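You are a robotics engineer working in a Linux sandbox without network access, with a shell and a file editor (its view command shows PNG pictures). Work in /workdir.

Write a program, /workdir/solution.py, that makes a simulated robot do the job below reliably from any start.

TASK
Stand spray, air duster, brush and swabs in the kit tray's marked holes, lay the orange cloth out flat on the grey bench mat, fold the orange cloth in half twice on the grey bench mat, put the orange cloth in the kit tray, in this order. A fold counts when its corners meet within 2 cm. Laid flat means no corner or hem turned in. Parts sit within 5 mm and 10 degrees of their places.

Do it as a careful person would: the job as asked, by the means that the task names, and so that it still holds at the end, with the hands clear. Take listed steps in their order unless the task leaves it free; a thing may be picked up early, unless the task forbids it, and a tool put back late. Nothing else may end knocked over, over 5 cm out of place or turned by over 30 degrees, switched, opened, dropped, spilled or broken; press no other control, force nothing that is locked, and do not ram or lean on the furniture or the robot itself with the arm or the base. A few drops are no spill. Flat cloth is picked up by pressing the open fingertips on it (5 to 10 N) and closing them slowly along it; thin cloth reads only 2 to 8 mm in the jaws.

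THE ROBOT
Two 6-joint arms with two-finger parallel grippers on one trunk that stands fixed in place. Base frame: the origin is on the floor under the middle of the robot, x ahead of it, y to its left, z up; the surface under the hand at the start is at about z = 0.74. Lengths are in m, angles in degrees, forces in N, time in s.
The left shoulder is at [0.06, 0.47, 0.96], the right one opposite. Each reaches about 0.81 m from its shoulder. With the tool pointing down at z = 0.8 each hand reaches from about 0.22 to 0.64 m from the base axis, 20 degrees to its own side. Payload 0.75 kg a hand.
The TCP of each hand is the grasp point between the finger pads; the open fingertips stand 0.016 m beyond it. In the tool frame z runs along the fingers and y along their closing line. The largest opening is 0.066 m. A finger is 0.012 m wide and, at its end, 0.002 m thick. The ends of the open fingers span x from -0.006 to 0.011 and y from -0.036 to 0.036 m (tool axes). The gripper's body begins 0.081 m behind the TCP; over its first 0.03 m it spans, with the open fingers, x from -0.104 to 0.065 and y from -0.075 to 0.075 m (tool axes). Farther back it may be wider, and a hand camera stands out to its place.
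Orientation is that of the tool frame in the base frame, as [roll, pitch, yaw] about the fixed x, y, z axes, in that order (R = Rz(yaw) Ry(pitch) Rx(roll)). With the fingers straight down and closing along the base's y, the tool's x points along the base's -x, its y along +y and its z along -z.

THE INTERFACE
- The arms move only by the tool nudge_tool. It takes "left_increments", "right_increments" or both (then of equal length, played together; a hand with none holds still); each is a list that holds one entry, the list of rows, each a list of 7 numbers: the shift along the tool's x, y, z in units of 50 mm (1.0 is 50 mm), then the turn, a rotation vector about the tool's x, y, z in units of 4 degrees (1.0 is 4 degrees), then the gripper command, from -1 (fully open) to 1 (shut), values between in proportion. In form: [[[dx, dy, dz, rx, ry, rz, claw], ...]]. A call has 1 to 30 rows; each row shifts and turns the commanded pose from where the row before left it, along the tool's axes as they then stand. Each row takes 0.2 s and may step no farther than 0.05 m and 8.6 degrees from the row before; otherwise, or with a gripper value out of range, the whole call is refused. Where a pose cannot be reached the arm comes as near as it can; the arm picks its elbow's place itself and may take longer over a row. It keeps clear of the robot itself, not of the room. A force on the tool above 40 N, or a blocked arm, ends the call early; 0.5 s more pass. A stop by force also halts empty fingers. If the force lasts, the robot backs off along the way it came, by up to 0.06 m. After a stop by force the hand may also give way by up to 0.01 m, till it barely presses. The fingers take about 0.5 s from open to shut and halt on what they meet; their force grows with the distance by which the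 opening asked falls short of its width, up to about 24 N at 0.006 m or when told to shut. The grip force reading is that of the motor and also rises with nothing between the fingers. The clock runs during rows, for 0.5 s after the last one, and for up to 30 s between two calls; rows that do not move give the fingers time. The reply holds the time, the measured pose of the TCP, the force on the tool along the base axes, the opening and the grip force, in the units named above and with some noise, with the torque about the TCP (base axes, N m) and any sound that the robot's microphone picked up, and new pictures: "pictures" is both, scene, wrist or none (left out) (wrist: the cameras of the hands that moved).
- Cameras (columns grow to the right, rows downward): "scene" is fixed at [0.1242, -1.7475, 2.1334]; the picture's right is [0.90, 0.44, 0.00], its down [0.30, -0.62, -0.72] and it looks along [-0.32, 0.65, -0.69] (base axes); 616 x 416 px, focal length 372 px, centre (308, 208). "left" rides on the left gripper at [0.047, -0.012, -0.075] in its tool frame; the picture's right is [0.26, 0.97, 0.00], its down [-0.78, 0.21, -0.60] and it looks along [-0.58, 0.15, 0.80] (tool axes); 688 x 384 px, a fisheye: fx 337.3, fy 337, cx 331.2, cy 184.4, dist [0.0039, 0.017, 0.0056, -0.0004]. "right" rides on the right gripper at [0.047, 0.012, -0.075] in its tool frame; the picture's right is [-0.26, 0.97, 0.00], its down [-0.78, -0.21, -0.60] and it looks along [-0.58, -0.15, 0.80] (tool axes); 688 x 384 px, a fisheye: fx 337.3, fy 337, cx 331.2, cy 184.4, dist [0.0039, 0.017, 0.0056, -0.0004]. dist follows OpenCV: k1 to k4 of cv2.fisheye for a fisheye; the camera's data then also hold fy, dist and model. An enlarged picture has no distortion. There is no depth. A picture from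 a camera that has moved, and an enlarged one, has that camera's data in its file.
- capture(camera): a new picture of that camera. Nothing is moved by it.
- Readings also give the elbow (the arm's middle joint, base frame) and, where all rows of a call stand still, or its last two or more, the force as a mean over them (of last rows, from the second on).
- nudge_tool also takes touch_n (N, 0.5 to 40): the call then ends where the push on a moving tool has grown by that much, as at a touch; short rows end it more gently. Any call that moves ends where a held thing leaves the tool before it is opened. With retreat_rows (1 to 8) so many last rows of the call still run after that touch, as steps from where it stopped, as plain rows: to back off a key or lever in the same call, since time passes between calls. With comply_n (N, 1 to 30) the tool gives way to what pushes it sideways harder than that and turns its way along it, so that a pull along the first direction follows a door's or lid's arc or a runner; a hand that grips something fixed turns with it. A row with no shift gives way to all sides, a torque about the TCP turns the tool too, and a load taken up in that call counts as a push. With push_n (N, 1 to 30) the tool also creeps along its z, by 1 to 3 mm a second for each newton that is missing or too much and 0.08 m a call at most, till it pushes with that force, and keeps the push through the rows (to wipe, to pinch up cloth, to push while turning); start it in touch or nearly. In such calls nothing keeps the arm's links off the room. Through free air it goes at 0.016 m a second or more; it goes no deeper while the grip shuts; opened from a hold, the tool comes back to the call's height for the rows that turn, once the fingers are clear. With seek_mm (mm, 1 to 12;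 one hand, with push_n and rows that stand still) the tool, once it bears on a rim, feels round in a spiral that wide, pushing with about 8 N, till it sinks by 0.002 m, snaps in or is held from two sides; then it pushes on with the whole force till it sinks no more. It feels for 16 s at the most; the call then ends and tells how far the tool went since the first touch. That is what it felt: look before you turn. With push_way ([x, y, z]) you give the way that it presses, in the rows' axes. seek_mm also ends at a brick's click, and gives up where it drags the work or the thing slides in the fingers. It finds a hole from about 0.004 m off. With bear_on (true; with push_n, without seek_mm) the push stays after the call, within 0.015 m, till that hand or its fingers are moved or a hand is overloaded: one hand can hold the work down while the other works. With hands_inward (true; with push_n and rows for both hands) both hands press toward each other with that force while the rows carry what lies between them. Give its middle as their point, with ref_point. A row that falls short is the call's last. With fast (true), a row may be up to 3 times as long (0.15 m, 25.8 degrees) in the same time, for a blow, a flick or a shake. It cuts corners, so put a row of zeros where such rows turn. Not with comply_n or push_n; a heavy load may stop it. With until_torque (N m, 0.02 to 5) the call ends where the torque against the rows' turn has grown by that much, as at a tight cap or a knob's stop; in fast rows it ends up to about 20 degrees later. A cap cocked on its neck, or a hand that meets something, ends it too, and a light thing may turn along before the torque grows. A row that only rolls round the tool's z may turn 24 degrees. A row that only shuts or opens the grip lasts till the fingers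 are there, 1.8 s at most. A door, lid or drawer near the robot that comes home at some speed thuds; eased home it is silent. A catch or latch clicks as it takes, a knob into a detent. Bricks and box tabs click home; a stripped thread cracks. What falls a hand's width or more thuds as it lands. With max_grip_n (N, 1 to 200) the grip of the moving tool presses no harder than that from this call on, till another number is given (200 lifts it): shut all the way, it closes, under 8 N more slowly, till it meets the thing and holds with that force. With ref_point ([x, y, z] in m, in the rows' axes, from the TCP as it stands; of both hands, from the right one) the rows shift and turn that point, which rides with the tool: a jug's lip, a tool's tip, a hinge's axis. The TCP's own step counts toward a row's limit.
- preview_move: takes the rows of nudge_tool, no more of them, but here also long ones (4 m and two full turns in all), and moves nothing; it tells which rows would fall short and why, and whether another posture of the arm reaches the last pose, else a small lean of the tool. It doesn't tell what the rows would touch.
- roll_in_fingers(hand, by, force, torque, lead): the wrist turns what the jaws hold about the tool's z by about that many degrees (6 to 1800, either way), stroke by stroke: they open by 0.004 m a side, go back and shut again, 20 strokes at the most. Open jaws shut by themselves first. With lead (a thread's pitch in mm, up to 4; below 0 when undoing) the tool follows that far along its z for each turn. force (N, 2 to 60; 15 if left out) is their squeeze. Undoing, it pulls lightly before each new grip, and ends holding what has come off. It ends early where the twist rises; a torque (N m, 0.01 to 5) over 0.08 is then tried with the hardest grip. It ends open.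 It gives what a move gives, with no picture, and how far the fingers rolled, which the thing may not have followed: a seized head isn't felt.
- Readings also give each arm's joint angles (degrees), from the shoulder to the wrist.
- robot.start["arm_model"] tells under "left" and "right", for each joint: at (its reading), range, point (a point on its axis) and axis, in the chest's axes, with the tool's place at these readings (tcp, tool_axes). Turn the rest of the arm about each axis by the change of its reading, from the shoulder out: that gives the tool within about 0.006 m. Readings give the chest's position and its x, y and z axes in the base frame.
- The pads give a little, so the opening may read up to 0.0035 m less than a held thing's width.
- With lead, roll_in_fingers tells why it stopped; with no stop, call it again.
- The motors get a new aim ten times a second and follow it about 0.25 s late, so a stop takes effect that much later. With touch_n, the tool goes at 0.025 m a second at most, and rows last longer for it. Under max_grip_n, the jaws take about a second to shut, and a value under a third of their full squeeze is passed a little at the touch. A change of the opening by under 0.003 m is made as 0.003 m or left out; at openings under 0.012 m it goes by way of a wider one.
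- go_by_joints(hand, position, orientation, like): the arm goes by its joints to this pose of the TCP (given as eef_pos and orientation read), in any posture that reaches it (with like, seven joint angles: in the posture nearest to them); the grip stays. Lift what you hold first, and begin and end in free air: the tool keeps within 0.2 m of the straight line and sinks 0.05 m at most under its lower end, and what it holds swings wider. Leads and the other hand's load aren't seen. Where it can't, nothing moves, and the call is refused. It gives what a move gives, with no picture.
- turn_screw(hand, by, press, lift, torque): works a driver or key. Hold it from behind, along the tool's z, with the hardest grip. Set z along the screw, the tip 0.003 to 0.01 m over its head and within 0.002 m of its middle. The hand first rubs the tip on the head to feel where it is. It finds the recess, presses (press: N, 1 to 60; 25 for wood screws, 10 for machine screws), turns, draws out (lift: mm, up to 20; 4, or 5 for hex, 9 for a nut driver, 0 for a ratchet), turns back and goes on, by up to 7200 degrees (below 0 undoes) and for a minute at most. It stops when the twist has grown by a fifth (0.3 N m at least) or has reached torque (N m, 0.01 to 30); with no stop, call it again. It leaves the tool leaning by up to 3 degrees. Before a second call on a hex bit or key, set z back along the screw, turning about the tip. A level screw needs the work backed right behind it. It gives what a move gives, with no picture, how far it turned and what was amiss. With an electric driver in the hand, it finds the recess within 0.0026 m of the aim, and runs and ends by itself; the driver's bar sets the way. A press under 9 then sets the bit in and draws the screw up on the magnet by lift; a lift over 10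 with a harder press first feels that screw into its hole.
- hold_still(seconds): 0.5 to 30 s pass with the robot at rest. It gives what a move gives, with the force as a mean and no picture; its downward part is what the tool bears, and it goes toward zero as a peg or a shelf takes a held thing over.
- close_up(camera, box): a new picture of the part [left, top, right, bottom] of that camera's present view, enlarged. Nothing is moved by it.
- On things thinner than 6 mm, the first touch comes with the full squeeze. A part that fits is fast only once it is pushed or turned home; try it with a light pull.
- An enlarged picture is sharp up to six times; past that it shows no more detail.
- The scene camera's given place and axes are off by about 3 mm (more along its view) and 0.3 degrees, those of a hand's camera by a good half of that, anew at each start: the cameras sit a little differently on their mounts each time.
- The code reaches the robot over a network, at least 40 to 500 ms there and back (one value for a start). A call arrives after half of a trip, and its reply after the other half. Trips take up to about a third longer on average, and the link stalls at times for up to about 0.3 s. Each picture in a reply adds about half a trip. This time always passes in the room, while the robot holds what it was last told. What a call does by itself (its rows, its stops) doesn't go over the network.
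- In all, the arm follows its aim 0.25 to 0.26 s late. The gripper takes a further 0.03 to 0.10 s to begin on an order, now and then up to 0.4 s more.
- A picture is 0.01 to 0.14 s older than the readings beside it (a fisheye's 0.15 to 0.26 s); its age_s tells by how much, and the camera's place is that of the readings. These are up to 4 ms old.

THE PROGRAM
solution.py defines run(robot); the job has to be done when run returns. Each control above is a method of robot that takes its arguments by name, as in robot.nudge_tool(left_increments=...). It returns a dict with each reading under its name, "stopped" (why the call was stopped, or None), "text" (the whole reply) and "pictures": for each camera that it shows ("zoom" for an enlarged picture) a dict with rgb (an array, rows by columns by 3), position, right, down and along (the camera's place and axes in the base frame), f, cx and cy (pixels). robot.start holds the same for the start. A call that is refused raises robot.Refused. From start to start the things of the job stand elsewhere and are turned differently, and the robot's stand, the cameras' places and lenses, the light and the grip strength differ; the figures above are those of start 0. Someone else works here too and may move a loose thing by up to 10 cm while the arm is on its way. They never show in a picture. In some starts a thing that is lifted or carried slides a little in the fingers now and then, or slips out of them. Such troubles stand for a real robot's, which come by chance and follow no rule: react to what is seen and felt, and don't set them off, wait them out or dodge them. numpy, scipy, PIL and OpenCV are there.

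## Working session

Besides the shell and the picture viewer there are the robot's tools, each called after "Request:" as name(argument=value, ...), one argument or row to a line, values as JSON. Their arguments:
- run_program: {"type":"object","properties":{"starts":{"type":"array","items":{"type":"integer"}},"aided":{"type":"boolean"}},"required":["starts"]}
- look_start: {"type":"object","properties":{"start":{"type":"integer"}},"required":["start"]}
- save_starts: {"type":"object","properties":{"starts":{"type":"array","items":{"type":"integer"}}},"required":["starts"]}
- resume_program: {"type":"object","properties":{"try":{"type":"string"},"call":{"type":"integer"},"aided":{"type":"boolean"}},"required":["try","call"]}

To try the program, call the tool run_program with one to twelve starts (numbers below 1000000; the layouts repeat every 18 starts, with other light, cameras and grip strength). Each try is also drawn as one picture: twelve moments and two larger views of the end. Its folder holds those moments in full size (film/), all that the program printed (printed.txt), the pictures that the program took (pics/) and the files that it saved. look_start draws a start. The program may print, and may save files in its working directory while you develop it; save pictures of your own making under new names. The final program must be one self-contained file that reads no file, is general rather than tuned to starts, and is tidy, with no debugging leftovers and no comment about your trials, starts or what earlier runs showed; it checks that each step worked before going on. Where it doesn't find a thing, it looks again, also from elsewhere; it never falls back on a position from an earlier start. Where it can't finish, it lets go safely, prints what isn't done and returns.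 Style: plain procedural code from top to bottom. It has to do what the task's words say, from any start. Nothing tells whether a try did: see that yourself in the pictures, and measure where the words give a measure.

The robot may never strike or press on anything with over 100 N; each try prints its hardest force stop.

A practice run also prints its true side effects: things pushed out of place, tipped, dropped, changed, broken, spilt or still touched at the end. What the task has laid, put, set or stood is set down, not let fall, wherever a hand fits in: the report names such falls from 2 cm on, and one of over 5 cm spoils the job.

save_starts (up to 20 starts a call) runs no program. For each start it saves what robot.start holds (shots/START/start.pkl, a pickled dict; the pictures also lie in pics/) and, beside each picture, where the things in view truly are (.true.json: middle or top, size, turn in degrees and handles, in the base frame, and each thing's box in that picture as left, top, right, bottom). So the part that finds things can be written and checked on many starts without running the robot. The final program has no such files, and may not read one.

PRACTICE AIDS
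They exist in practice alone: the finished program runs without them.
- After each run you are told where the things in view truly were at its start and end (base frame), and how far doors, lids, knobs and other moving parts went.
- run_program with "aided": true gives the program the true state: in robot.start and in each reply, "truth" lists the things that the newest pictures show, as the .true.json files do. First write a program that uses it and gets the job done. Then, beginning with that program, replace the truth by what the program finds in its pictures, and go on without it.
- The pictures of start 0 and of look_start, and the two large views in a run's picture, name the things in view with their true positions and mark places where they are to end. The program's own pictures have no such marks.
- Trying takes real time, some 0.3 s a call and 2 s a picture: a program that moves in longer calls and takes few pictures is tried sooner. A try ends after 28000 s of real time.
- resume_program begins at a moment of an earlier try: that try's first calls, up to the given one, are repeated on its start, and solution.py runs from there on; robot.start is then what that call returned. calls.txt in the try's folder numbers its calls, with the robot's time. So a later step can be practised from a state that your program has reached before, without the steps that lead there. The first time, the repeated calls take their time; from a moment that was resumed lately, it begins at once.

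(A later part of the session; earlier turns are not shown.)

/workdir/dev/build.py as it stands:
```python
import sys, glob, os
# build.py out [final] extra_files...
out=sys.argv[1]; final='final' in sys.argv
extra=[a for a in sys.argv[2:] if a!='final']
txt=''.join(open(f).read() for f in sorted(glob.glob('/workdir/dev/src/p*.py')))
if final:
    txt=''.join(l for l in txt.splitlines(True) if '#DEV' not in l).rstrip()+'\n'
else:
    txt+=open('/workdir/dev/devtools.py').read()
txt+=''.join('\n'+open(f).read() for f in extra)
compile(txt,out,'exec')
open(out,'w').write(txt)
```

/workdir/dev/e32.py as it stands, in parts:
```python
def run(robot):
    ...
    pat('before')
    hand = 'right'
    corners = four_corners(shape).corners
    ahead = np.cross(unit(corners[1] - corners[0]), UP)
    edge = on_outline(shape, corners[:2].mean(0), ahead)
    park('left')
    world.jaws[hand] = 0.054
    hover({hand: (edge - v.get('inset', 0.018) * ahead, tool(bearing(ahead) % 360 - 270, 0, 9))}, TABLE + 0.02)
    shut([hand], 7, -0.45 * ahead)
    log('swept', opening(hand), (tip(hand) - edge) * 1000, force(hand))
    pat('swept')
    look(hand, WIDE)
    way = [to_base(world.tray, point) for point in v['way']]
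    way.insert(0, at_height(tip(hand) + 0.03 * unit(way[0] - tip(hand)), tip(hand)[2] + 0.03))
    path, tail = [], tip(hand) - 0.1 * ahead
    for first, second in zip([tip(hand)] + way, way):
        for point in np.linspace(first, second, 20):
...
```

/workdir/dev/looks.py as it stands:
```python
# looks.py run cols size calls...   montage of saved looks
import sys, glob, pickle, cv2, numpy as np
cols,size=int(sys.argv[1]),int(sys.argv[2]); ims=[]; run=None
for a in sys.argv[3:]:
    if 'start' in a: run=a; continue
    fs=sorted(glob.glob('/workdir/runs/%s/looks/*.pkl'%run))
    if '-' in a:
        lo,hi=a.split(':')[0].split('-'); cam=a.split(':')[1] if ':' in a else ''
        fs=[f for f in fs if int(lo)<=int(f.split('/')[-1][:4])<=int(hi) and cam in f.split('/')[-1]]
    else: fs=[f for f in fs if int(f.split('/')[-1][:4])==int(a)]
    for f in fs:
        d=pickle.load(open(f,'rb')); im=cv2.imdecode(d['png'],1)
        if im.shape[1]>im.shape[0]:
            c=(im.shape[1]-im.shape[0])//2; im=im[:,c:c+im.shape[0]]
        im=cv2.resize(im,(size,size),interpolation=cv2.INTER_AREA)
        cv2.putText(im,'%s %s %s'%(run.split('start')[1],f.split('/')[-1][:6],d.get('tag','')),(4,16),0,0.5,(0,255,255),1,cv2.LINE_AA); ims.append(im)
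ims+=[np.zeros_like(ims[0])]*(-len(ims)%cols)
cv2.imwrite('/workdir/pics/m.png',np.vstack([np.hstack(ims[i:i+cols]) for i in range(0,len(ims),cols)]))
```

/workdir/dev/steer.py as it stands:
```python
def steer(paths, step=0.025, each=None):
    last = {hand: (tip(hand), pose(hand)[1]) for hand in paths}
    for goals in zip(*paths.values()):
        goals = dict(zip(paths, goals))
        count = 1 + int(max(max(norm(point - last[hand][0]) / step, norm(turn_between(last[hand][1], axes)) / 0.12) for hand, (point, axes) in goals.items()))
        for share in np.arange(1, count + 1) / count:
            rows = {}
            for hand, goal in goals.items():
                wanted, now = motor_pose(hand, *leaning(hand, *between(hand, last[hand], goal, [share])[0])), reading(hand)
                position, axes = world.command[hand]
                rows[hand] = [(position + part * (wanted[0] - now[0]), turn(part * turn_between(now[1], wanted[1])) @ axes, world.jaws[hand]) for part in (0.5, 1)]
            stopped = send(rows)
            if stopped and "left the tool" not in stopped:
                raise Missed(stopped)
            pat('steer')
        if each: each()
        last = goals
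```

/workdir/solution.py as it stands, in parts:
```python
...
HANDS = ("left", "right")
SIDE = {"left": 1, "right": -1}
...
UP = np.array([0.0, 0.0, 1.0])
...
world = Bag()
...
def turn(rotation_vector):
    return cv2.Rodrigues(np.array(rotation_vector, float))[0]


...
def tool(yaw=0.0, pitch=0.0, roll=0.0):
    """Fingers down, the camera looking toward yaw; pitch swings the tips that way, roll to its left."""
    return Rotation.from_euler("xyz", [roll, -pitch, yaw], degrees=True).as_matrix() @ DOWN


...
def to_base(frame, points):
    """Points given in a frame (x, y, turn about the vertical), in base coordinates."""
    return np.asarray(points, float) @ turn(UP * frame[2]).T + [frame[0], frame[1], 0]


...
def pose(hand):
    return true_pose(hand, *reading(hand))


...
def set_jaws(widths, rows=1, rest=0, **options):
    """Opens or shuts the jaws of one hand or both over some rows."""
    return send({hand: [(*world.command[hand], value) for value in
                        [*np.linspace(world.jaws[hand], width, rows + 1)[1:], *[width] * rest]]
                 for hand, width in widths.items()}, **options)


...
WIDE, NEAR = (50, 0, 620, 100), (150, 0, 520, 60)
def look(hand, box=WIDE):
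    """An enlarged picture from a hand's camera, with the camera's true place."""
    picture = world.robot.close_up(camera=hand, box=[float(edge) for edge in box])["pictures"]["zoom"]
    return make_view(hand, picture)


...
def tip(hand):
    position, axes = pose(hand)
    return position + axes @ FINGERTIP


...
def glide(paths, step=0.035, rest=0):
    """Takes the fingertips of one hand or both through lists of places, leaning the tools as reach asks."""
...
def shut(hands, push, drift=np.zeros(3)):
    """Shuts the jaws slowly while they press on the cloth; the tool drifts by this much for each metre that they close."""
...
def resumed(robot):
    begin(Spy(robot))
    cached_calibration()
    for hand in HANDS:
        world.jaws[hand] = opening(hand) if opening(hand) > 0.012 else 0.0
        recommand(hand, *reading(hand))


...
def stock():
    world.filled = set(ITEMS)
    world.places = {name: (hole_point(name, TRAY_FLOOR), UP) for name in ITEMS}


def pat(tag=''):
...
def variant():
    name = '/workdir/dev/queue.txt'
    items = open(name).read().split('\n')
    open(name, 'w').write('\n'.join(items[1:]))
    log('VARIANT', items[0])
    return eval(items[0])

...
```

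```bash
cd /workdir; cut -c1-200 runs/067_start4/log.txt | grep -v " cloth " | sed 's/\[318, 30., 1018\], //'; python3 dev/looks.py 3 500 067_start4 4-999
```

```text
[2 565] VARIANT dict(rubs=[((-0.06, -0.045), (-0.02, 0), 14), ((-0.08, -0.045), (0.015, 0), 3), ((-0.035, -0.04), (-0.02, 0), 8)])
[2 565] PAT before K [396, -214, 752] x [-15, 5, 8, 2] y [5, 8, -5, -9] z [7, 7, 11, 21] SPREAD 25 0.26 0.779 tips [[272, -338, 1035]]
[2 565] RUB -0.06 -0.045 -0.02 0 14
[9 573] PAT rub 12.6 N rest 20.1 K [395, -215, 754] x [-14, 6, 8, 0] y [5, 9, -5, -9] z [7, 7, 12, 32] SPREAD 23 0.26 0.782 tips [[317, 301, 1016], [340, -256, 755]]
[10 574] PAT rub 11.3 N rest 19.6 K [395, -216, 754] x [-14, 6, 8, 0] y [5, 10, -4, -10] z [7, 7, 12, 32] SPREAD 23 0.26 0.782 tips [[317, 301, 1016], [340, -256, 755]]
[11 575] PAT rub 11.7 N rest 16.9 K [394, -216, 754] x [-14, 6, 8, -1] y [4, 9, -5, -9] z [7, 7, 12, 30] SPREAD 23 0.26 0.782 tips [[317, 301, 1016], [337, -256, 755]]
[13 577] PAT rub 13.5 N rest 10.2 K [391, -216, 753] x [-13, 8, 9, -5] y [4, 8, -5, -8] z [7, 7, 12, 25] SPREAD 23 0.26 0.785 tips [[317, 301, 1016], [330, -256, 754]]
[14 578] PAT rub 12.0 N rest 5.9 K [389, -216, 754] x [-12, 9, 9, -7] y [4, 8, -5, -7] z [7, 7, 13, 29] SPREAD 22 0.26 0.786 tips [[317, 302, 1016], [326, -256, 754]]
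[15 578] PAT rub 11.6 N rest 1.8 K [387, -216, 754] x [-11, 10, 10, -8] y [4, 8, -4, -7] z [7, 7, 13, 29] SPREAD 23 0.26 0.787 tips [[317, 302, 1016], [322, -256, 754]]
[16 580] PAT lifted K [387, -214, 754] x [-12, 9, 9, -7] y [1, 7, -2, -7] z [7, 7, 13, 28] SPREAD 21 0.27 0.778 tips [[316, 302, 1015], [315, -262, 792]]
[17 580] RUB -0.08 -0.045 0.015 0 3
[24 586] PAT rub 3.5 N rest 16.5 K [386, -214, 756] x [-10, 11, 8, -9] y [2, 7, -2, -7] z [7, 7, 13, 35] SPREAD 24 0.27 0.779 tips [[316, 302, 1015], [318, -256, 760]]
[25 587] PAT rub 3.1 N rest 14.0 K [387, -213, 756] x [-11, 10, 8, -8] y [2, 7, -2, -7] z [7, 7, 13, 36] SPREAD 22 0.27 0.781 tips [[316, 302, 1015], [321, -255, 759]]
[26 588] PAT rub 3.3 N rest 9.5 K [390, -211, 756] x [-12, 10, 9, -7] y [2, 9, -2, -8] z [7, 7, 13, 35] SPREAD 23 0.28 0.78 tips [[316, 302, 1015], [325, -254, 758]]
[27 589] PAT rub 4.2 N rest 2.4 K [395, -210, 752] x [-16, 9, 11, -4] y [2, 8, -3, -8] z [7, 7, 12, 24] SPREAD 28 0.27 0.781 tips [[316, 302, 1015], [333, -254, 760]]
[28 590] PAT rub 2.8 N rest -2.1 K [396, -210, 752] x [-18, 8, 12, -2] y [2, 9, -2, -8] z [7, 7, 12, 23] SPREAD 30 0.28 0.78 tips [[316, 302, 1015], [337, -254, 760]]
[29 592] PAT lifted K [397, -211, 752] x [-18, 8, 12, -2] y [3, 9, -3, -8] z [7, 7, 12, 22] SPREAD 31 0.28 0.778 tips [[316, 302, 1015], [331, -260, 799]]
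[30 592] RUB -0.035 -0.04 -0.02 0 8
[36 597] PAT rub 6.8 N rest 20.5 K [398, -209, 752] x [-20, 7, 12, 1] y [2, 8, -4, -7] z [7, 7, 12, 21] SPREAD 32 0.28 0.778 tips [[316, 302, 1015], [366, -250, 760]]
[40 601] PAT rub 8.0 N rest 15.3 K [396, -209, 752] x [-19, 8, 12, -2] y [2, 8, -4, -6] z [7, 7, 14, 22] SPREAD 31 0.27 0.778 tips [[316, 302, 1014], [360, -250, 756]]
[41 602] PAT rub 7.2 N rest 14.1 K [396, -210, 752] x [-18, 9, 12, -3] y [2, 8, -3, -7] z [7, 7, 14, 22] SPREAD 31 0.27 0.778 tips [[316, 302, 1014], [359, -251, 756]]
[42 602] PAT rub 7.7 N rest 10.6 K [394, -210, 753] x [-17, 10, 12, -5] y [2, 8, -4, -6] z [7, 7, 14, 23] SPREAD 30 0.26 0.778 tips [[316, 302, 1014], [356, -251, 756]]
[43 603] PAT rub 7.6 N rest 4.9 K [391, -210, 753] x [-15, 11, 11, -6] y [2, 8, -4, -6] z [7, 7, 14, 24] SPREAD 26 0.26 0.779 tips [[316, 302, 1014], [350, -251, 756]]
[44 604] PAT rub 8.5 N rest -0.6 K [387, -210, 753] x [-13, 10, 9, -7] y [2, 7, -3, -6] z [7, 7, 14, 25] SPREAD 23 0.27 0.778 tips [[316, 302, 1014], [344, -251, 755]]
[45 606] PAT lifted K [388, -207, 753] x [-13, 9, 9, -5] y [1, 7, -3, -5] z [7, 7, 14, 24] SPREAD 23 0.28 0.777 tips [[316, 302, 1014], [338, -255, 794]]
```

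```bash
cd /workdir
cat > dev/e31.py <<'EOF'
def run(robot):
    resumed(robot)
    stock()
    v = variant()
    holds = {"left": tool(-90, 10), "right": tool(-90, -20)}
    half = v.get('half', 0.069)
    there = (0.0, 0.04, 0.0)
    pat('hang')
    def places(way):
        return {hand: [(to_base(there, (x - lead * (hand == 'left'), SIDE[hand] * half, z)), turn((0, -np.radians(pitch[index]), 0)) @ holds[hand]) for x, z, lead, *pitch in way] for index, hand in enumerate(HANDS)}
    for row in v.get('fast', []):
        glide(places([row]), 0.025)
        pat('fast')
        if row[1] < 0.88: look('left', WIDE)
    if v.get('way'): steer(places(v['way']), each=lambda: look('left', WIDE))
    for hand in HANDS:
        world.jaws[hand] = 0.008
    set_jaws({hand: 0.03 for hand in HANDS}, rows=4, rest=2)
    look('left', WIDE)
    glide({hand: [(tip(hand) - 0.02 * pose(hand)[1][:, 2] + 0.03 * UP, pose(hand)[1])] for hand in HANDS}, 0.015)
    look('left', WIDE)
    pat('released')
EOF
cat > dev/queue.txt <<'EOF'
dict(fast=[(0.59, 0.915, 0, 20, 18), (0.555, 0.88, 0, 20, 15), (0.45, 0.79, 0, 35, 15), (0.41, 0.765, 0, 40, 15), (0.385, 0.755, 0, 40, 15), (0.36, 0.754, 0, 40, 15), (0.345, 0.754, 0, 40, 12)])
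EOF
python3 dev/build.py solution.py dev/steer.py dev/e31.py
```

```text
(no output)
```

Request:
resume_program(
  try="057_start4",
  call=344,
  aided=true,
)

```text
start 4: the program ran to its end; ended at 493 s after 19 calls; force stops 0; side effects: none; picture: runs/068_start4/film.png
truly, at the start (base frame, m): screen spray bottle middle [0.259, 0.098, 0.795], turned 136.0 degrees; air duster can middle [0.602, 0.207, 0.802], turned -110.0 degrees; keyboard brush middle [0.29, 0.163, 0.788], turned -58.0 degrees; swab tube middle [0.378, 0.142, 0.783], turned -144.0 degrees; orange cloth middle [0.449, -0.031, 0.759], its own corners [[0.348, 0.009, 0.767], [0.433, -0.053, 0.743], [0.527, -0.183, 0.748], [0.535, 0.1, 0.745]], 38% lying open; grey bench mat top [0.484, -0.048, 0.74], turned -90.0 degrees; kit tray top [0.315, -0.29, 0.744], turned -90.0 degrees; kit tray middle [0.355, -0.29, 0.757], turned -90.0 degrees
truly, at the end (base frame, m): screen spray bottle middle [0.473, -0.211, 0.799], turned 98.0 degrees; air duster can middle [0.471, -0.267, 0.806], turned -105.0 degrees; keyboard brush middle [0.471, -0.323, 0.792], turned -67.0 degrees; swab tube middle [0.471, -0.371, 0.787], turned -132.0 degrees; orange cloth middle [0.415, 0.041, 0.751], its own corners [[0.482, 0.11, 0.743], [0.486, 0.123, 0.743], [0.488, 0.124, 0.752], [0.484, 0.121, 0.758]], 27% lying open; grey bench mat top [0.484, -0.048, 0.74], turned -90.0 degrees; kit tray top [0.315, -0.29, 0.744], turned -90.0 degrees; kit tray middle [0.355, -0.29, 0.757], turned -90.0 degrees
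```

```bash
cd /workdir; cut -c1-200 runs/068_start4/log.txt | grep -v " cloth "; python3 dev/looks.py 4 450 068_start4 0-999
```

```text
[2 480] VARIANT dict(fast=[(0.59, 0.915, 0, 20, 18), (0.555, 0.88, 0, 20, 15), (0.45, 0.79, 0, 35, 15), (0.41, 0.765, 0, 40, 15), (0.385, 0.755, 0, 40, 15), (0.36, 0.754, 0, 40, 15), (0.345, 0.754, 0,
[2 480] PAT hang K [556, 117, 765] x [-17, -14, 12, 18] y [-1, -2, -1, 3] z [28, 21, 19, 33] SPREAD 35 0.1 0.923 tips [[555, 104, 904], [556, -28, 899]]
[3 480] PAT fast K [595, 114, 765] x [-19, -15, 15, 20] y [-2, -2, 1, 4] z [26, 20, 20, 35] SPREAD 39 0.11 0.923 tips [[582, 106, 904], [582, -27, 902]]
[4 482] PAT fast K [591, 99, 744] x [-18, -3, 10, 12] y [-7, 2, 2, 4] z [3, 3, 3, 8] SPREAD 31 0.12 0.89 tips [[549, 107, 857], [552, -26, 873]]
[5 484] PAT fast K [579, 104, 746] x [-17, 1, 9, 8] y [-9, 2, 3, 5] z [3, 3, 6, 12] SPREAD 27 0.25 0.792 tips [[442, 109, 775], [442, -27, 770]]
[7 485] PAT fast K [550, 108, 747] x [-12, 1, 6, 4] y [-10, 2, 4, 4] z [3, 3, 8, 15] SPREAD 22 0.27 0.78 tips [[408, 106, 764], [412, -31, 755]]
[9 486] PAT fast K [528, 114, 748] x [-9, 2, 5, 3] y [-10, 2, 4, 3] z [3, 3, 10, 16] SPREAD 20 0.26 0.772 tips [[384, 105, 754], [395, -32, 753]]
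[11 488] PAT fast K [503, 117, 749] x [-5, 2, 3, 1] y [-10, 3, 5, 3] z [3, 3, 11, 18] SPREAD 17 0.26 0.771 tips [[358, 107, 747], [372, -30, 753]]
[13 489] PAT fast K [489, 118, 749] x [-3, 0, 2, 0] y [-10, 3, 5, 3] z [3, 3, 11, 18] SPREAD 15 0.26 0.771 tips [[344, 108, 746], [358, -29, 753]]
[18 493] PAT released K [488, 116, 749] x [-3, 1, 3, -1] y [-9, 3, 4, 2] z [3, 3, 12, 18] SPREAD 15 0.27 0.77 tips [[334, 117, 783], [337, -40, 779]]
```

View /workdir/pics/m.png

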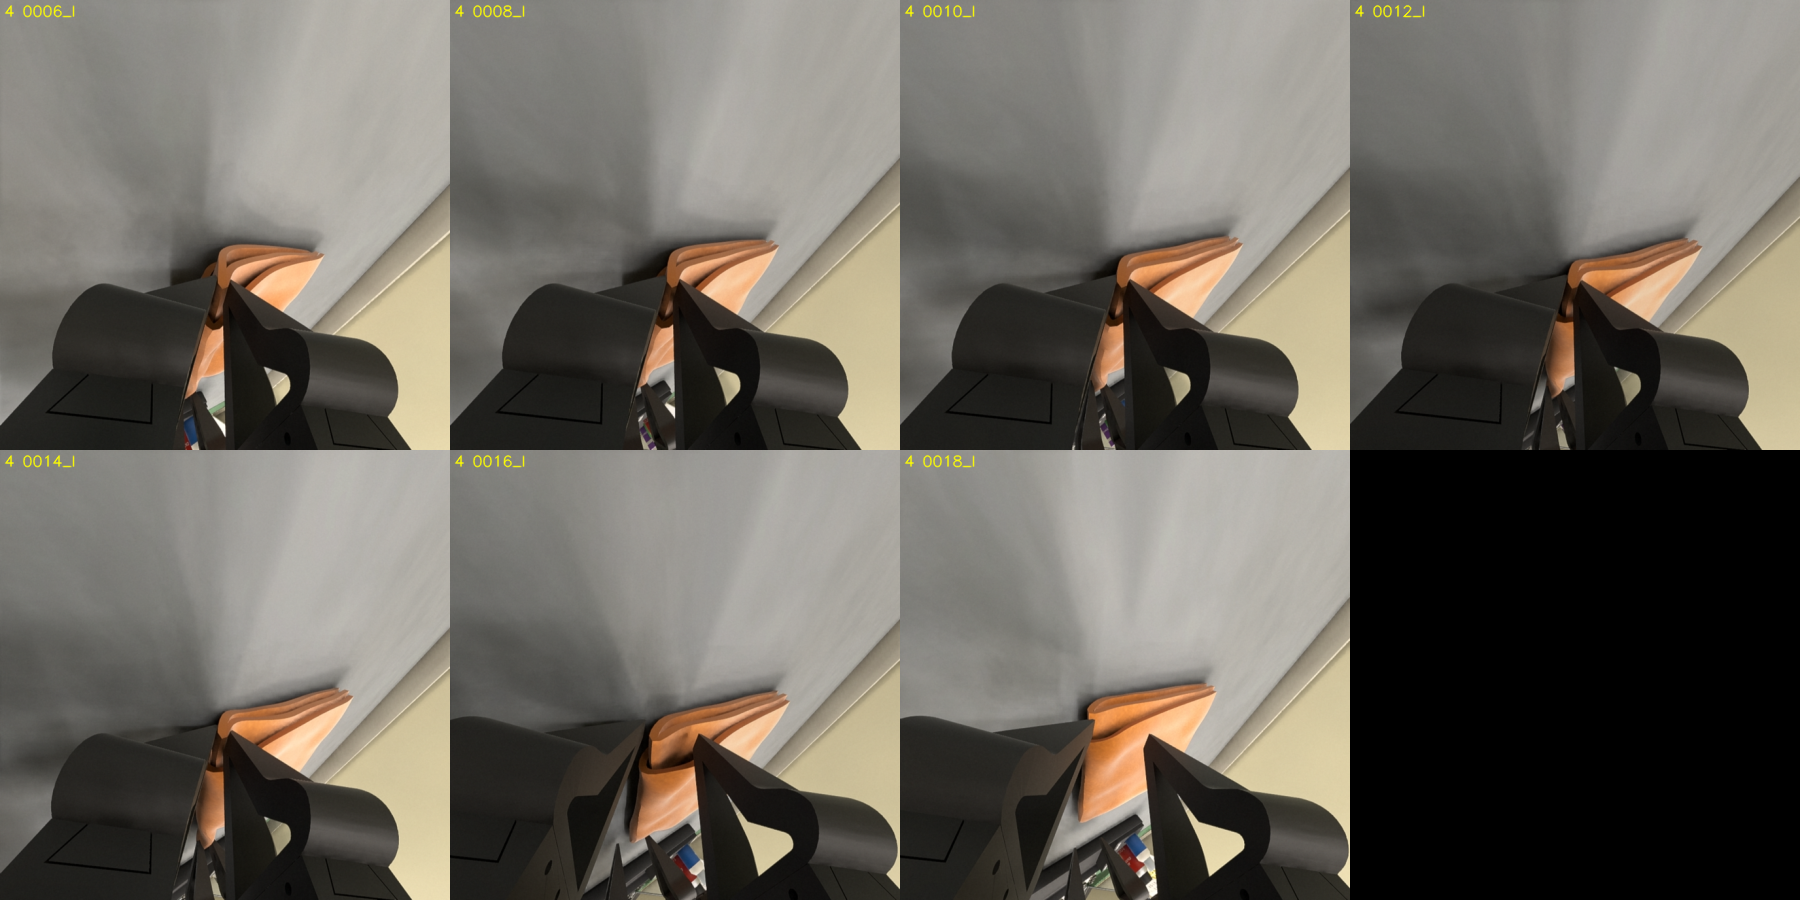

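```bash
cd /workdir
tail -1 runs/068_start4/calls.txt
python3 - <<'EOF'
import re
s=open('/workdir/dev/e32.py').read()
s=s.replace("shut([hand], 7, -0.45 * ahead)","shut([hand], 7, -v.get('drift', 0.45) * ahead)")
open('/workdir/dev/e32.py','w').write(s)
s=open('/workdir/dev/e31.py').read().replace('def run(robot):','def lay_trial(v):').replace("    resumed(robot)\n    stock()\n    v = variant()\n","")
t=open('/workdir/dev/e32.py').read().replace('def run(robot):','def stow_trial(v):').replace("    resumed(robot)\n    stock()\n    v = variant()\n","")
open('/workdir/dev/e35.py','w').write(s+'\n\n'+t+'''

def run(robot):
    resumed(robot)
    stock()
    v = variant()
    if 'lay' in v: lay_trial(v['lay'])
    if 'stow' in v: stow_trial(v['stow'])
''')
EOF
cat > dev/queue.txt <<'EOF'
dict(stow=dict(drift=0.65, way=[(-0.02, 0.22, 0.785), (-0.035, 0.15, 0.81), (-0.035, 0.06, 0.81), (-0.035, 0.0, 0.78), (-0.035, -0.025, 0.757), (-0.035, -0.05, 0.755)]))
dict(lay=dict(fast=[(0.605, 0.94, 0, 20, 18), (0.585, 0.94, 0, 20, 18)], way=[(0.57, 0.895, 0, 20, 18), (0.44, 0.775, 0, 35, 15), (0.41, 0.76, 0.004, 40, 15), (0.395, 0.753, 0.012, 40, 15), (0.37, 0.748, 0.014, 40, 15), (0.355, 0.748, 0.014, 40, 15)]))
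dict(lay=dict(half=0.066, fast=[(0.605, 0.94, 0, 20, 18), (0.585, 0.94, 0, 20, 18)], way=[(0.57, 0.895, 0, 20, 18), (0.44, 0.775, 0, 35, 15), (0.41, 0.76, 0.004, 40, 15), (0.395, 0.753, 0.012, 40, 15), (0.37, 0.748, 0.014, 40, 15), (0.355, 0.748, 0.014, 40, 15)]))
EOF
python3 dev/build.py solution.py dev/steer.py dev/e35.py
```

```text
363 492.9 s close_up
```

Request:
resume_program(
  try="068_start4",
  call=363,
  aided=true,
)

```text
start 4: the program ran to its end; ended at 542 s after 47 calls; force stops 0; side effects: none; picture: runs/069_start4/film.png
truly, at the start (base frame, m): screen spray bottle middle [0.259, 0.098, 0.795], turned 136.0 degrees; air duster can middle [0.602, 0.207, 0.802], turned -110.0 degrees; keyboard brush middle [0.29, 0.163, 0.788], turned -58.0 degrees; swab tube middle [0.378, 0.142, 0.783], turned -144.0 degrees; orange cloth middle [0.449, -0.031, 0.759], its own corners [[0.348, 0.009, 0.767], [0.433, -0.053, 0.743], [0.527, -0.183, 0.748], [0.535, 0.1, 0.745]], 38% lying open; grey bench mat top [0.484, -0.048, 0.74], turned -90.0 degrees; kit tray top [0.315, -0.29, 0.744], turned -90.0 degrees; kit tray middle [0.355, -0.29, 0.757], turned -90.0 degrees
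truly, at the end (base frame, m): screen spray bottle middle [0.473, -0.211, 0.799], turned 98.0 degrees; air duster can middle [0.471, -0.267, 0.806], turned -105.0 degrees; keyboard brush middle [0.471, -0.323, 0.792], turned -67.0 degrees; swab tube middle [0.471, -0.371, 0.787], turned -132.0 degrees; orange cloth middle [0.318, -0.277, 0.756], its own corners [[0.388, -0.195, 0.747], [0.395, -0.203, 0.75], [0.399, -0.208, 0.758], [0.388, -0.213, 0.765]], 26% lying open; kit tray top [0.315, -0.29, 0.744], turned -90.0 degrees; kit tray middle [0.355, -0.29, 0.757], turned -90.0 degrees; key cap middle [0.275, -0.527, 0.757], turned 0.0 degrees; key cap middle [0.315, -0.527, 0.757], turned -90.0 degrees; key cap middle [0.355, -0.527, 0.757], turned -90.0 degrees; key cap middle [0.395, -0.527, 0.757], turned -90.0 degrees; key cap middle [0.275, -0.565, 0.757], turned -90.0 degrees; key cap middle [0.315, -0.565, 0.757], turned -90.0 degrees; key cap middle [0.355, -0.565, 0.757], turned 0.0 degrees; key cap middle [0.435, -0.527, 0.757], turned -90.0 degrees; white drying board middle [0.355, -0.565, 0.749], turned -90.0 degrees
```

Request:
resume_program(
  try="057_start4",
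  call=344,
  aided=true,
)

```text
start 4: the program ran to its end; ended at 503 s after 30 calls; force stops 0; side effects: none; picture: runs/070_start4/film.png
truly, at the start (base frame, m): screen spray bottle middle [0.259, 0.098, 0.795], turned 136.0 degrees; air duster can middle [0.602, 0.207, 0.802], turned -110.0 degrees; keyboard brush middle [0.29, 0.163, 0.788], turned -58.0 degrees; swab tube middle [0.378, 0.142, 0.783], turned -144.0 degrees; orange cloth middle [0.449, -0.031, 0.759], its own corners [[0.348, 0.009, 0.767], [0.433, -0.053, 0.743], [0.527, -0.183, 0.748], [0.535, 0.1, 0.745]], 38% lying open; grey bench mat top [0.484, -0.048, 0.74], turned -90.0 degrees; kit tray top [0.315, -0.29, 0.744], turned -90.0 degrees; kit tray middle [0.355, -0.29, 0.757], turned -90.0 degrees
truly, at the end (base frame, m): screen spray bottle middle [0.473, -0.211, 0.799], turned 98.0 degrees; air duster can middle [0.471, -0.267, 0.806], turned -105.0 degrees; keyboard brush middle [0.471, -0.323, 0.792], turned -67.0 degrees; swab tube middle [0.471, -0.371, 0.787], turned -132.0 degrees; orange cloth middle [0.417, 0.046, 0.751], its own corners [[0.48, 0.127, 0.743], [0.484, 0.13, 0.748], [0.485, 0.131, 0.754], [0.479, 0.132, 0.759]], 27% lying open; grey bench mat top [0.484, -0.048, 0.74], turned -90.0 degrees; kit tray top [0.315, -0.29, 0.744], turned -90.0 degrees; kit tray middle [0.355, -0.29, 0.757], turned -90.0 degrees
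```

Request:
resume_program(
  try="057_start4",
  call=344,
  aided=true,
)

```text
start 4: the program ran to its end; ended at 504 s after 30 calls; force stops 0; side effects: none; picture: runs/071_start4/film.png
truly, at the start (base frame, m): screen spray bottle middle [0.259, 0.098, 0.795], turned 136.0 degrees; air duster can middle [0.602, 0.207, 0.802], turned -110.0 degrees; keyboard brush middle [0.29, 0.163, 0.788], turned -58.0 degrees; swab tube middle [0.378, 0.142, 0.783], turned -144.0 degrees; orange cloth middle [0.449, -0.031, 0.759], its own corners [[0.348, 0.009, 0.767], [0.433, -0.053, 0.743], [0.527, -0.183, 0.748], [0.535, 0.1, 0.745]], 38% lying open; grey bench mat top [0.484, -0.048, 0.74], turned -90.0 degrees; kit tray top [0.315, -0.29, 0.744], turned -90.0 degrees; kit tray middle [0.355, -0.29, 0.757], turned -90.0 degrees
truly, at the end (base frame, m): screen spray bottle middle [0.473, -0.211, 0.799], turned 98.0 degrees; air duster can middle [0.471, -0.267, 0.806], turned -105.0 degrees; keyboard brush middle [0.471, -0.323, 0.792], turned -67.0 degrees; swab tube middle [0.471, -0.371, 0.787], turned -132.0 degrees; orange cloth middle [0.414, 0.047, 0.752], its own corners [[0.477, 0.129, 0.743], [0.483, 0.126, 0.746], [0.484, 0.129, 0.753], [0.481, 0.128, 0.759]], 26% lying open; grey bench mat top [0.484, -0.048, 0.74], turned -90.0 degrees; kit tray top [0.315, -0.29, 0.744], turned -90.0 degrees; kit tray middle [0.355, -0.29, 0.757], turned -90.0 degrees
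```

```bash
cd /workdir; for r in 069 070 071; do cut -c1-170 runs/${r}_start4/log.txt | grep -v " cloth " | sed 's/\[31[0-9], 30., 101.\], //; s/PAT //'; done; python3 dev/looks.py 4 420 069_start4 0-5 40-99 070_start4 22-99 071_start4 22-99
```

```text
[2 495] VARIANT dict(stow=dict(drift=0.65, way=[(-0.02, 0.22, 0.785), (-0.035, 0.15, 0.81), (-0.035, 0.06, 0.81), (-0.035, 0.0, 0.78), (-0.035, -0.025, 0.757), (-0.035, -
[5 502] SEEN cover 0.27 mid [419, 37] sides [162, 157, 152, 155] diag [219, 224] bends [67, 70, 73, 82] dent 0 bulge 5 turn 3 
[5 502]   TRUE 0.27 top 0.77 sides [14, 2, 5, 11] diag [15, 3] [[485, 107, 743], [489, 120, 743], [491, 121, 752], [487, 118, 758]] SPREAD 15
[5 502] before K [488, 116, 749] x [-3, 1, 3, -1] y [-9, 3, 4, 2] z [3, 3, 12, 18] SPREAD 15 0.27 0.77 tips [[413, 132, 969], [416, -57, 972]]
[15 515] swept 0.0079 [6.1118, 37.2841, 10.1771] [-3.4, -7.7, 11.4]
[15 515] swept K [488, 116, 750] x [-2, 1, 3, -3] y [-9, 4, 4, 2] z [3, 3, 13, 19] SPREAD 13 0.24 0.785 tips [[319, 299, 1016], [431, -6, 750]]
[17 516] steer K [489, 109, 751] x [-4, 2, 4, -3] y [-3, 3, 1, -1] z [3, 6, 14, 20] SPREAD 9 0.24 0.786 tips [[319, 299, 1016], [420, -14, 752]]
[18 517] steer K [488, 82, 751] x [-3, 3, 4, -3] y [3, 1, -2, -2] z [3, 8, 14, 20] SPREAD 8 0.23 0.8 tips [[319, 299, 1016], [394, -20, 767]]
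[20 518] steer K [483, 63, 751] x [-3, 3, 4, -3] y [3, 0, -2, -1] z [3, 8, 14, 20] SPREAD 8 0.22 0.816 tips [[319, 299, 1016], [387, -34, 784]]
[21 519] steer K [479, 38, 751] x [-2, 3, 3, -4] y [3, 0, -2, -1] z [3, 8, 14, 20] SPREAD 7 0.23 0.815 tips [[319, 299, 1016], [375, -51, 783]]
[22 520] steer K [470, 12, 751] x [-2, 3, 3, -3] y [3, 0, -2, -1] z [3, 8, 14, 20] SPREAD 7 0.22 0.817 tips [[319, 299, 1016], [355, -62, 785]]
[23 522] steer K [460, -10, 751] x [-2, 3, 3, -4] y [3, 0, -2, 0] z [3, 8, 14, 20] SPREAD 7 0.22 0.819 tips [[319, 299, 1016], [340, -73, 788]]
[25 523] steer K [446, -28, 751] x [-2, 3, 3, -3] y [3, 0, -2, 0] z [3, 8, 14, 20] SPREAD 7 0.22 0.826 tips [[332, -96, 795]]
[26 524] steer K [435, -47, 751] x [-3, 3, 3, -3] y [3, 0, -2, 0] z [3, 8, 14, 20] SPREAD 7 0.21 0.834 tips [[328, -119, 803]]
[27 525] steer K [424, -71, 751] x [-3, 3, 4, -3] y [2, 0, -2, 1] z [3, 8, 14, 20] SPREAD 8 0.2 0.842 tips [[323, -143, 811]]
[29 526] steer K [417, -86, 751] x [-3, 2, 3, -3] y [2, 0, -2, 0] z [3, 8, 14, 20] SPREAD 7 0.2 0.842 tips [[322, -167, 811]]
[30 527] steer K [412, -99, 751] x [-3, 2, 4, -3] y [2, 0, -2, 0] z [3, 8, 14, 20] SPREAD 7 0.2 0.842 tips [[322, -189, 811]]
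[31 528] steer K [405, -110, 751] x [-3, 3, 4, -4] y [2, 0, -2, 0] z [3, 8, 14, 20] SPREAD 8 0.21 0.842 tips [[322, -211, 811]]
[32 529] steer K [402, -126, 751] x [-4, 2, 5, -3] y [3, -1, -2, -1] z [3, 7, 13, 21] SPREAD 10 0.21 0.843 tips [[323, -233, 811]]
[34 530] steer K [402, -145, 755] x [-4, 1, 5, -2] y [3, -2, -2, 0] z [3, 8, 20, 29] SPREAD 10 0.21 0.832 tips [[321, -253, 802]]
[35 531] steer K [402, -161, 769] x [-5, 1, 5, -1] y [3, 0, -2, -2] z [12, 23, 36, 44] SPREAD 11 0.22 0.824 tips [[323, -273, 792]]
[36 532] steer K [402, -187, 776] x [-5, 2, 6, -3] y [6, 0, -4, -2] z [31, 32, 37, 46] SPREAD 14 0.21 0.814 tips [[324, -294, 783]]
[38 534] steer K [401, -191, 774] x [-5, 2, 6, -3] y [6, 0, -4, -2] z [29, 29, 34, 43] SPREAD 14 0.22 0.801 tips [[323, -305, 770]]
[39 535] steer K [400, -194, 768] x [-5, 2, 6, -4] y [6, 1, -3, -3] z [23, 24, 28, 37] SPREAD 14 0.23 0.791 tips [[324, -314, 760]]
[41 536] steer K [395, -206, 755] x [-4, 2, 6, -5] y [9, 1, -3, -6] z [7, 10, 17, 25] SPREAD 15 0.24 0.787 tips [[323, -336, 755]]
[44 540] released K [395, -208, 755] x [-4, 3, 6, -5] y [10, 2, -3, -8] z [7, 10, 18, 25] SPREAD 18 0.26 0.773 tips [[314, -357, 803]]
[46 542] SEEN cover 0.27 mid [324, -281] sides [153, 161, 152, 155] diag [212, 227] bends [45, 60, 62, 74] dent 0 bulge 10 turn -1 
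[46 542]   TRUE 0.26 top 0.773 sides [11, 6, 12, 18] diag [17, 12] [[390, -198, 747], [397, -206, 750], [401, -211, 758], [390, -216, 765]] SPREAD 18
[46 542] end K [395, -208, 755] x [-4, 3, 6, -5] y [10, 2, -3, -8] z [7, 10, 18, 25] SPREAD 18 0.26 0.773 tips [[271, -337, 1031]]
[2 480] VARIANT dict(lay=dict(fast=[(0.605, 0.94, 0, 20, 18), (0.585, 0.94, 0, 20, 18)], way=[(0.57, 0.895, 0, 20, 18), (0.44, 0.775, 0, 35, 15), (0.41, 0.76, 0.004, 40, 
[2 480] hang K [556, 117, 766] x [-18, -14, 14, 19] y [-1, -2, -1, 4] z [28, 22, 19, 33] SPREAD 37 0.1 0.924 tips [[556, 104, 904], [556, -28, 899]]
[3 481] fast K [606, 98, 776] x [-18, -15, 13, 20] y [-3, -1, 1, 3] z [37, 31, 31, 44] SPREAD 37 0.11 0.945 tips [[599, 106, 915], [599, -25, 927]]
[4 482] fast K [590, 115, 775] x [-20, -15, 15, 20] y [-1, -2, 1, 2] z [37, 31, 30, 43] SPREAD 39 0.11 0.933 tips [[582, 106, 914], [581, -26, 913]]
[5 483] steer K [557, 106, 759] x [-18, -15, 13, 21] y [-2, -1, 1, 2] z [22, 16, 13, 25] SPREAD 39 0.11 0.922 tips [[567, 107, 897], [568, -26, 904]]
[7 484] steer K [560, 119, 746] x [-32, -6, 18, 21] y [0, -4, 0, 3] z [6, 3, 4, 11] SPREAD 53 0.12 0.899 tips [[552, 106, 879], [551, -29, 872]]
[8 485] steer K [561, 119, 744] x [-28, -7, 16, 20] y [2, -3, 0, 2] z [3, 3, 3, 7] SPREAD 47 0.13 0.887 tips [[536, 108, 868], [536, -27, 866]]
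[9 486] steer K [561, 118, 745] x [-27, -7, 16, 19] y [0, -3, 0, 2] z [3, 2, 5, 9] SPREAD 46 0.15 0.871 tips [[520, 108, 851], [520, -28, 852]]
[10 487] steer K [561, 118, 745] x [-27, -8, 15, 19] y [0, -3, 0, 2] z [3, 3, 4, 9] SPREAD 46 0.17 0.855 tips [[504, 109, 837], [503, -28, 836]]
[11 489] steer K [561, 118, 745] x [-27, -8, 15, 19] y [0, -3, 0, 2] z [3, 3, 4, 9] SPREAD 46 0.19 0.841 tips [[489, 109, 822], [488, -28, 822]]
[12 490] steer K [560, 118, 746] x [-26, -7, 14, 19] y [0, -2, 0, 2] z [3, 3, 5, 11] SPREAD 45 0.21 0.826 tips [[474, 109, 807], [473, -29, 807]]
[13 491] steer K [560, 118, 746] x [-25, -6, 13, 19] y [0, -2, 0, 2] z [3, 3, 5, 12] SPREAD 44 0.24 0.812 tips [[456, 108, 794], [455, -30, 791]]
[14 492] steer K [557, 117, 746] x [-22, -4, 11, 15] y [1, -1, -1, 1] z [3, 3, 6, 12] SPREAD 37 0.24 0.802 tips [[442, 109, 785], [442, -30, 779]]
[16 493] steer K [551, 115, 748] x [-13, -3, 7, 10] y [0, 0, -1, 1] z [6, 3, 8, 14] SPREAD 23 0.25 0.785 tips [[424, 109, 768], [426, -30, 766]]
[17 494] steer K [545, 114, 746] x [-13, 0, 6, 7] y [1, 1, -1, 0] z [3, 3, 7, 13] SPREAD 21 0.26 0.779 tips [[406, 110, 761], [410, -30, 760]]
[19 495] steer K [530, 120, 749] x [-10, 2, 5, 4] y [-1, 0, 0, 1] z [3, 5, 11, 17] SPREAD 15 0.26 0.775 tips [[386, 110, 755], [399, -30, 756]]
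[21 497] steer K [515, 123, 750] x [-8, 2, 4, 2] y [-1, 0, 0, 1] z [3, 7, 12, 18] SPREAD 12 0.26 0.773 tips [[370, 110, 749], [386, -29, 755]]
[22 498] steer K [503, 125, 751] x [-4, 1, 2, 0] y [-3, 0, 1, 2] z [3, 8, 14, 19] SPREAD 7 0.26 0.771 tips [[357, 111, 746], [375, -28, 754]]
[24 499] steer K [486, 127, 751] x [-3, 1, 2, 0] y [-3, 0, 1, 2] z [3, 8, 14, 19] SPREAD 6 0.26 0.769 tips [[341, 110, 746], [361, -28, 752]]
[29 503] released K [485, 127, 751] x [-2, 2, 3, -3] y [-3, 0, 1, 2] z [3, 8, 14, 19] SPREAD 6 0.27 0.772 tips [[331, 119, 784], [346, -45, 778]]
[2 480] VARIANT dict(lay=dict(half=0.066, fast=[(0.605, 0.94, 0, 20, 18), (0.585, 0.94, 0, 20, 18)], way=[(0.57, 0.895, 0, 20, 18), (0.44, 0.775, 0, 35, 15), (0.41, 0.76,
[2 480] hang K [554, 115, 764] x [-18, -14, 13, 19] y [0, -2, -1, 3] z [26, 20, 17, 31] SPREAD 37 0.1 0.922 tips [[555, 104, 903], [556, -28, 899]]
[3 481] fast K [597, 114, 777] x [-19, -14, 13, 20] y [-2, -2, 1, 3] z [39, 34, 31, 45] SPREAD 38 0.11 0.935 tips [[602, 106, 916], [602, -25, 915]]
[4 482] fast K [575, 121, 776] x [-19, -15, 14, 21] y [0, -1, 0, 2] z [39, 34, 29, 43] SPREAD 40 0.11 0.933 tips [[584, 106, 914], [582, -26, 906]]
[5 483] steer K [561, 90, 760] x [-18, -17, 14, 21] y [-7, -1, 4, 4] z [21, 18, 15, 26] SPREAD 39 0.11 0.936 tips [[567, 106, 898], [570, -24, 918]]
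[7 484] steer K [565, 122, 746] x [-30, -11, 17, 25] y [5, -7, -3, 4] z [4, 3, 4, 12] SPREAD 55 0.13 0.897 tips [[552, 103, 879], [549, -28, 860]]
[8 486] steer K [559, 119, 744] x [-31, -6, 17, 20] y [4, -4, -3, 2] z [3, 3, 3, 8] SPREAD 51 0.14 0.887 tips [[538, 108, 868], [540, -26, 869]]
[9 487] steer K [559, 119, 744] x [-30, -5, 16, 19] y [4, -4, -3, 2] z [3, 3, 3, 8] SPREAD 49 0.15 0.87 tips [[521, 107, 850], [522, -28, 850]]
[10 488] steer K [559, 119, 744] x [-30, -5, 16, 19] y [5, -3, -3, 1] z [3, 3, 3, 8] SPREAD 49 0.18 0.856 tips [[505, 108, 836], [504, -26, 837]]
[11 489] steer K [559, 119, 744] x [-31, -5, 16, 19] y [5, -3, -3, 1] z [3, 3, 3, 7] SPREAD 50 0.2 0.84 tips [[489, 107, 821], [490, -27, 820]]
[12 490] steer K [559, 119, 744] x [-31, -5, 16, 19] y [5, -3, -2, 1] z [3, 3, 3, 8] SPREAD 50 0.22 0.826 tips [[475, 106, 808], [472, -28, 806]]
[13 491] steer K [559, 119, 744] x [-31, -5, 16, 20] y [5, -3, -2, 1] z [3, 3, 3, 7] SPREAD 51 0.24 0.811 tips [[456, 107, 792], [456, -27, 792]]
[14 492] steer K [560, 117, 744] x [-31, -4, 16, 20] y [7, -2, -2, -2] z [3, 3, 3, 8] SPREAD 51 0.26 0.804 tips [[443, 104, 786], [440, -26, 776]]
[16 493] steer K [556, 115, 745] x [-27, -1, 14, 13] y [8, -2, -3, -3] z [3, 3, 3, 10] SPREAD 43 0.27 0.787 tips [[423, 105, 769], [426, -28, 765]]
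[17 494] steer K [547, 115, 747] x [-19, 4, 9, 7] y [8, -4, -1, -2] z [3, 3, 7, 14] SPREAD 29 0.27 0.78 tips [[406, 107, 760], [411, -26, 762]]
[19 496] steer K [526, 121, 748] x [-13, 3, 6, 4] y [4, -4, 0, -1] z [3, 3, 10, 17] SPREAD 19 0.26 0.776 tips [[383, 106, 753], [399, -27, 757]]
[21 497] steer K [513, 124, 748] x [-12, 3, 4, 4] y [3, -3, 0, 0] z [3, 3, 11, 17] SPREAD 16 0.26 0.773 tips [[370, 107, 749], [387, -27, 755]]
[22 498] steer K [501, 126, 750] x [-7, 2, 2, 2] y [1, -3, 1, 1] z [3, 5, 13, 18] SPREAD 9 0.25 0.771 tips [[357, 108, 745], [376, -25, 754]]
[24 499] steer K [485, 128, 750] x [-4, 2, 2, 1] y [0, -3, 1, 1] z [3, 6, 13, 19] SPREAD 6 0.26 0.771 tips [[341, 106, 745], [362, -25, 753]]
[29 503] released K [485, 125, 750] x [-4, 2, 3, 0] y [1, -2, 1, 0] z [3, 6, 13, 19] SPREAD 7 0.26 0.773 tips [[330, 114, 783], [336, -31, 779]]
```

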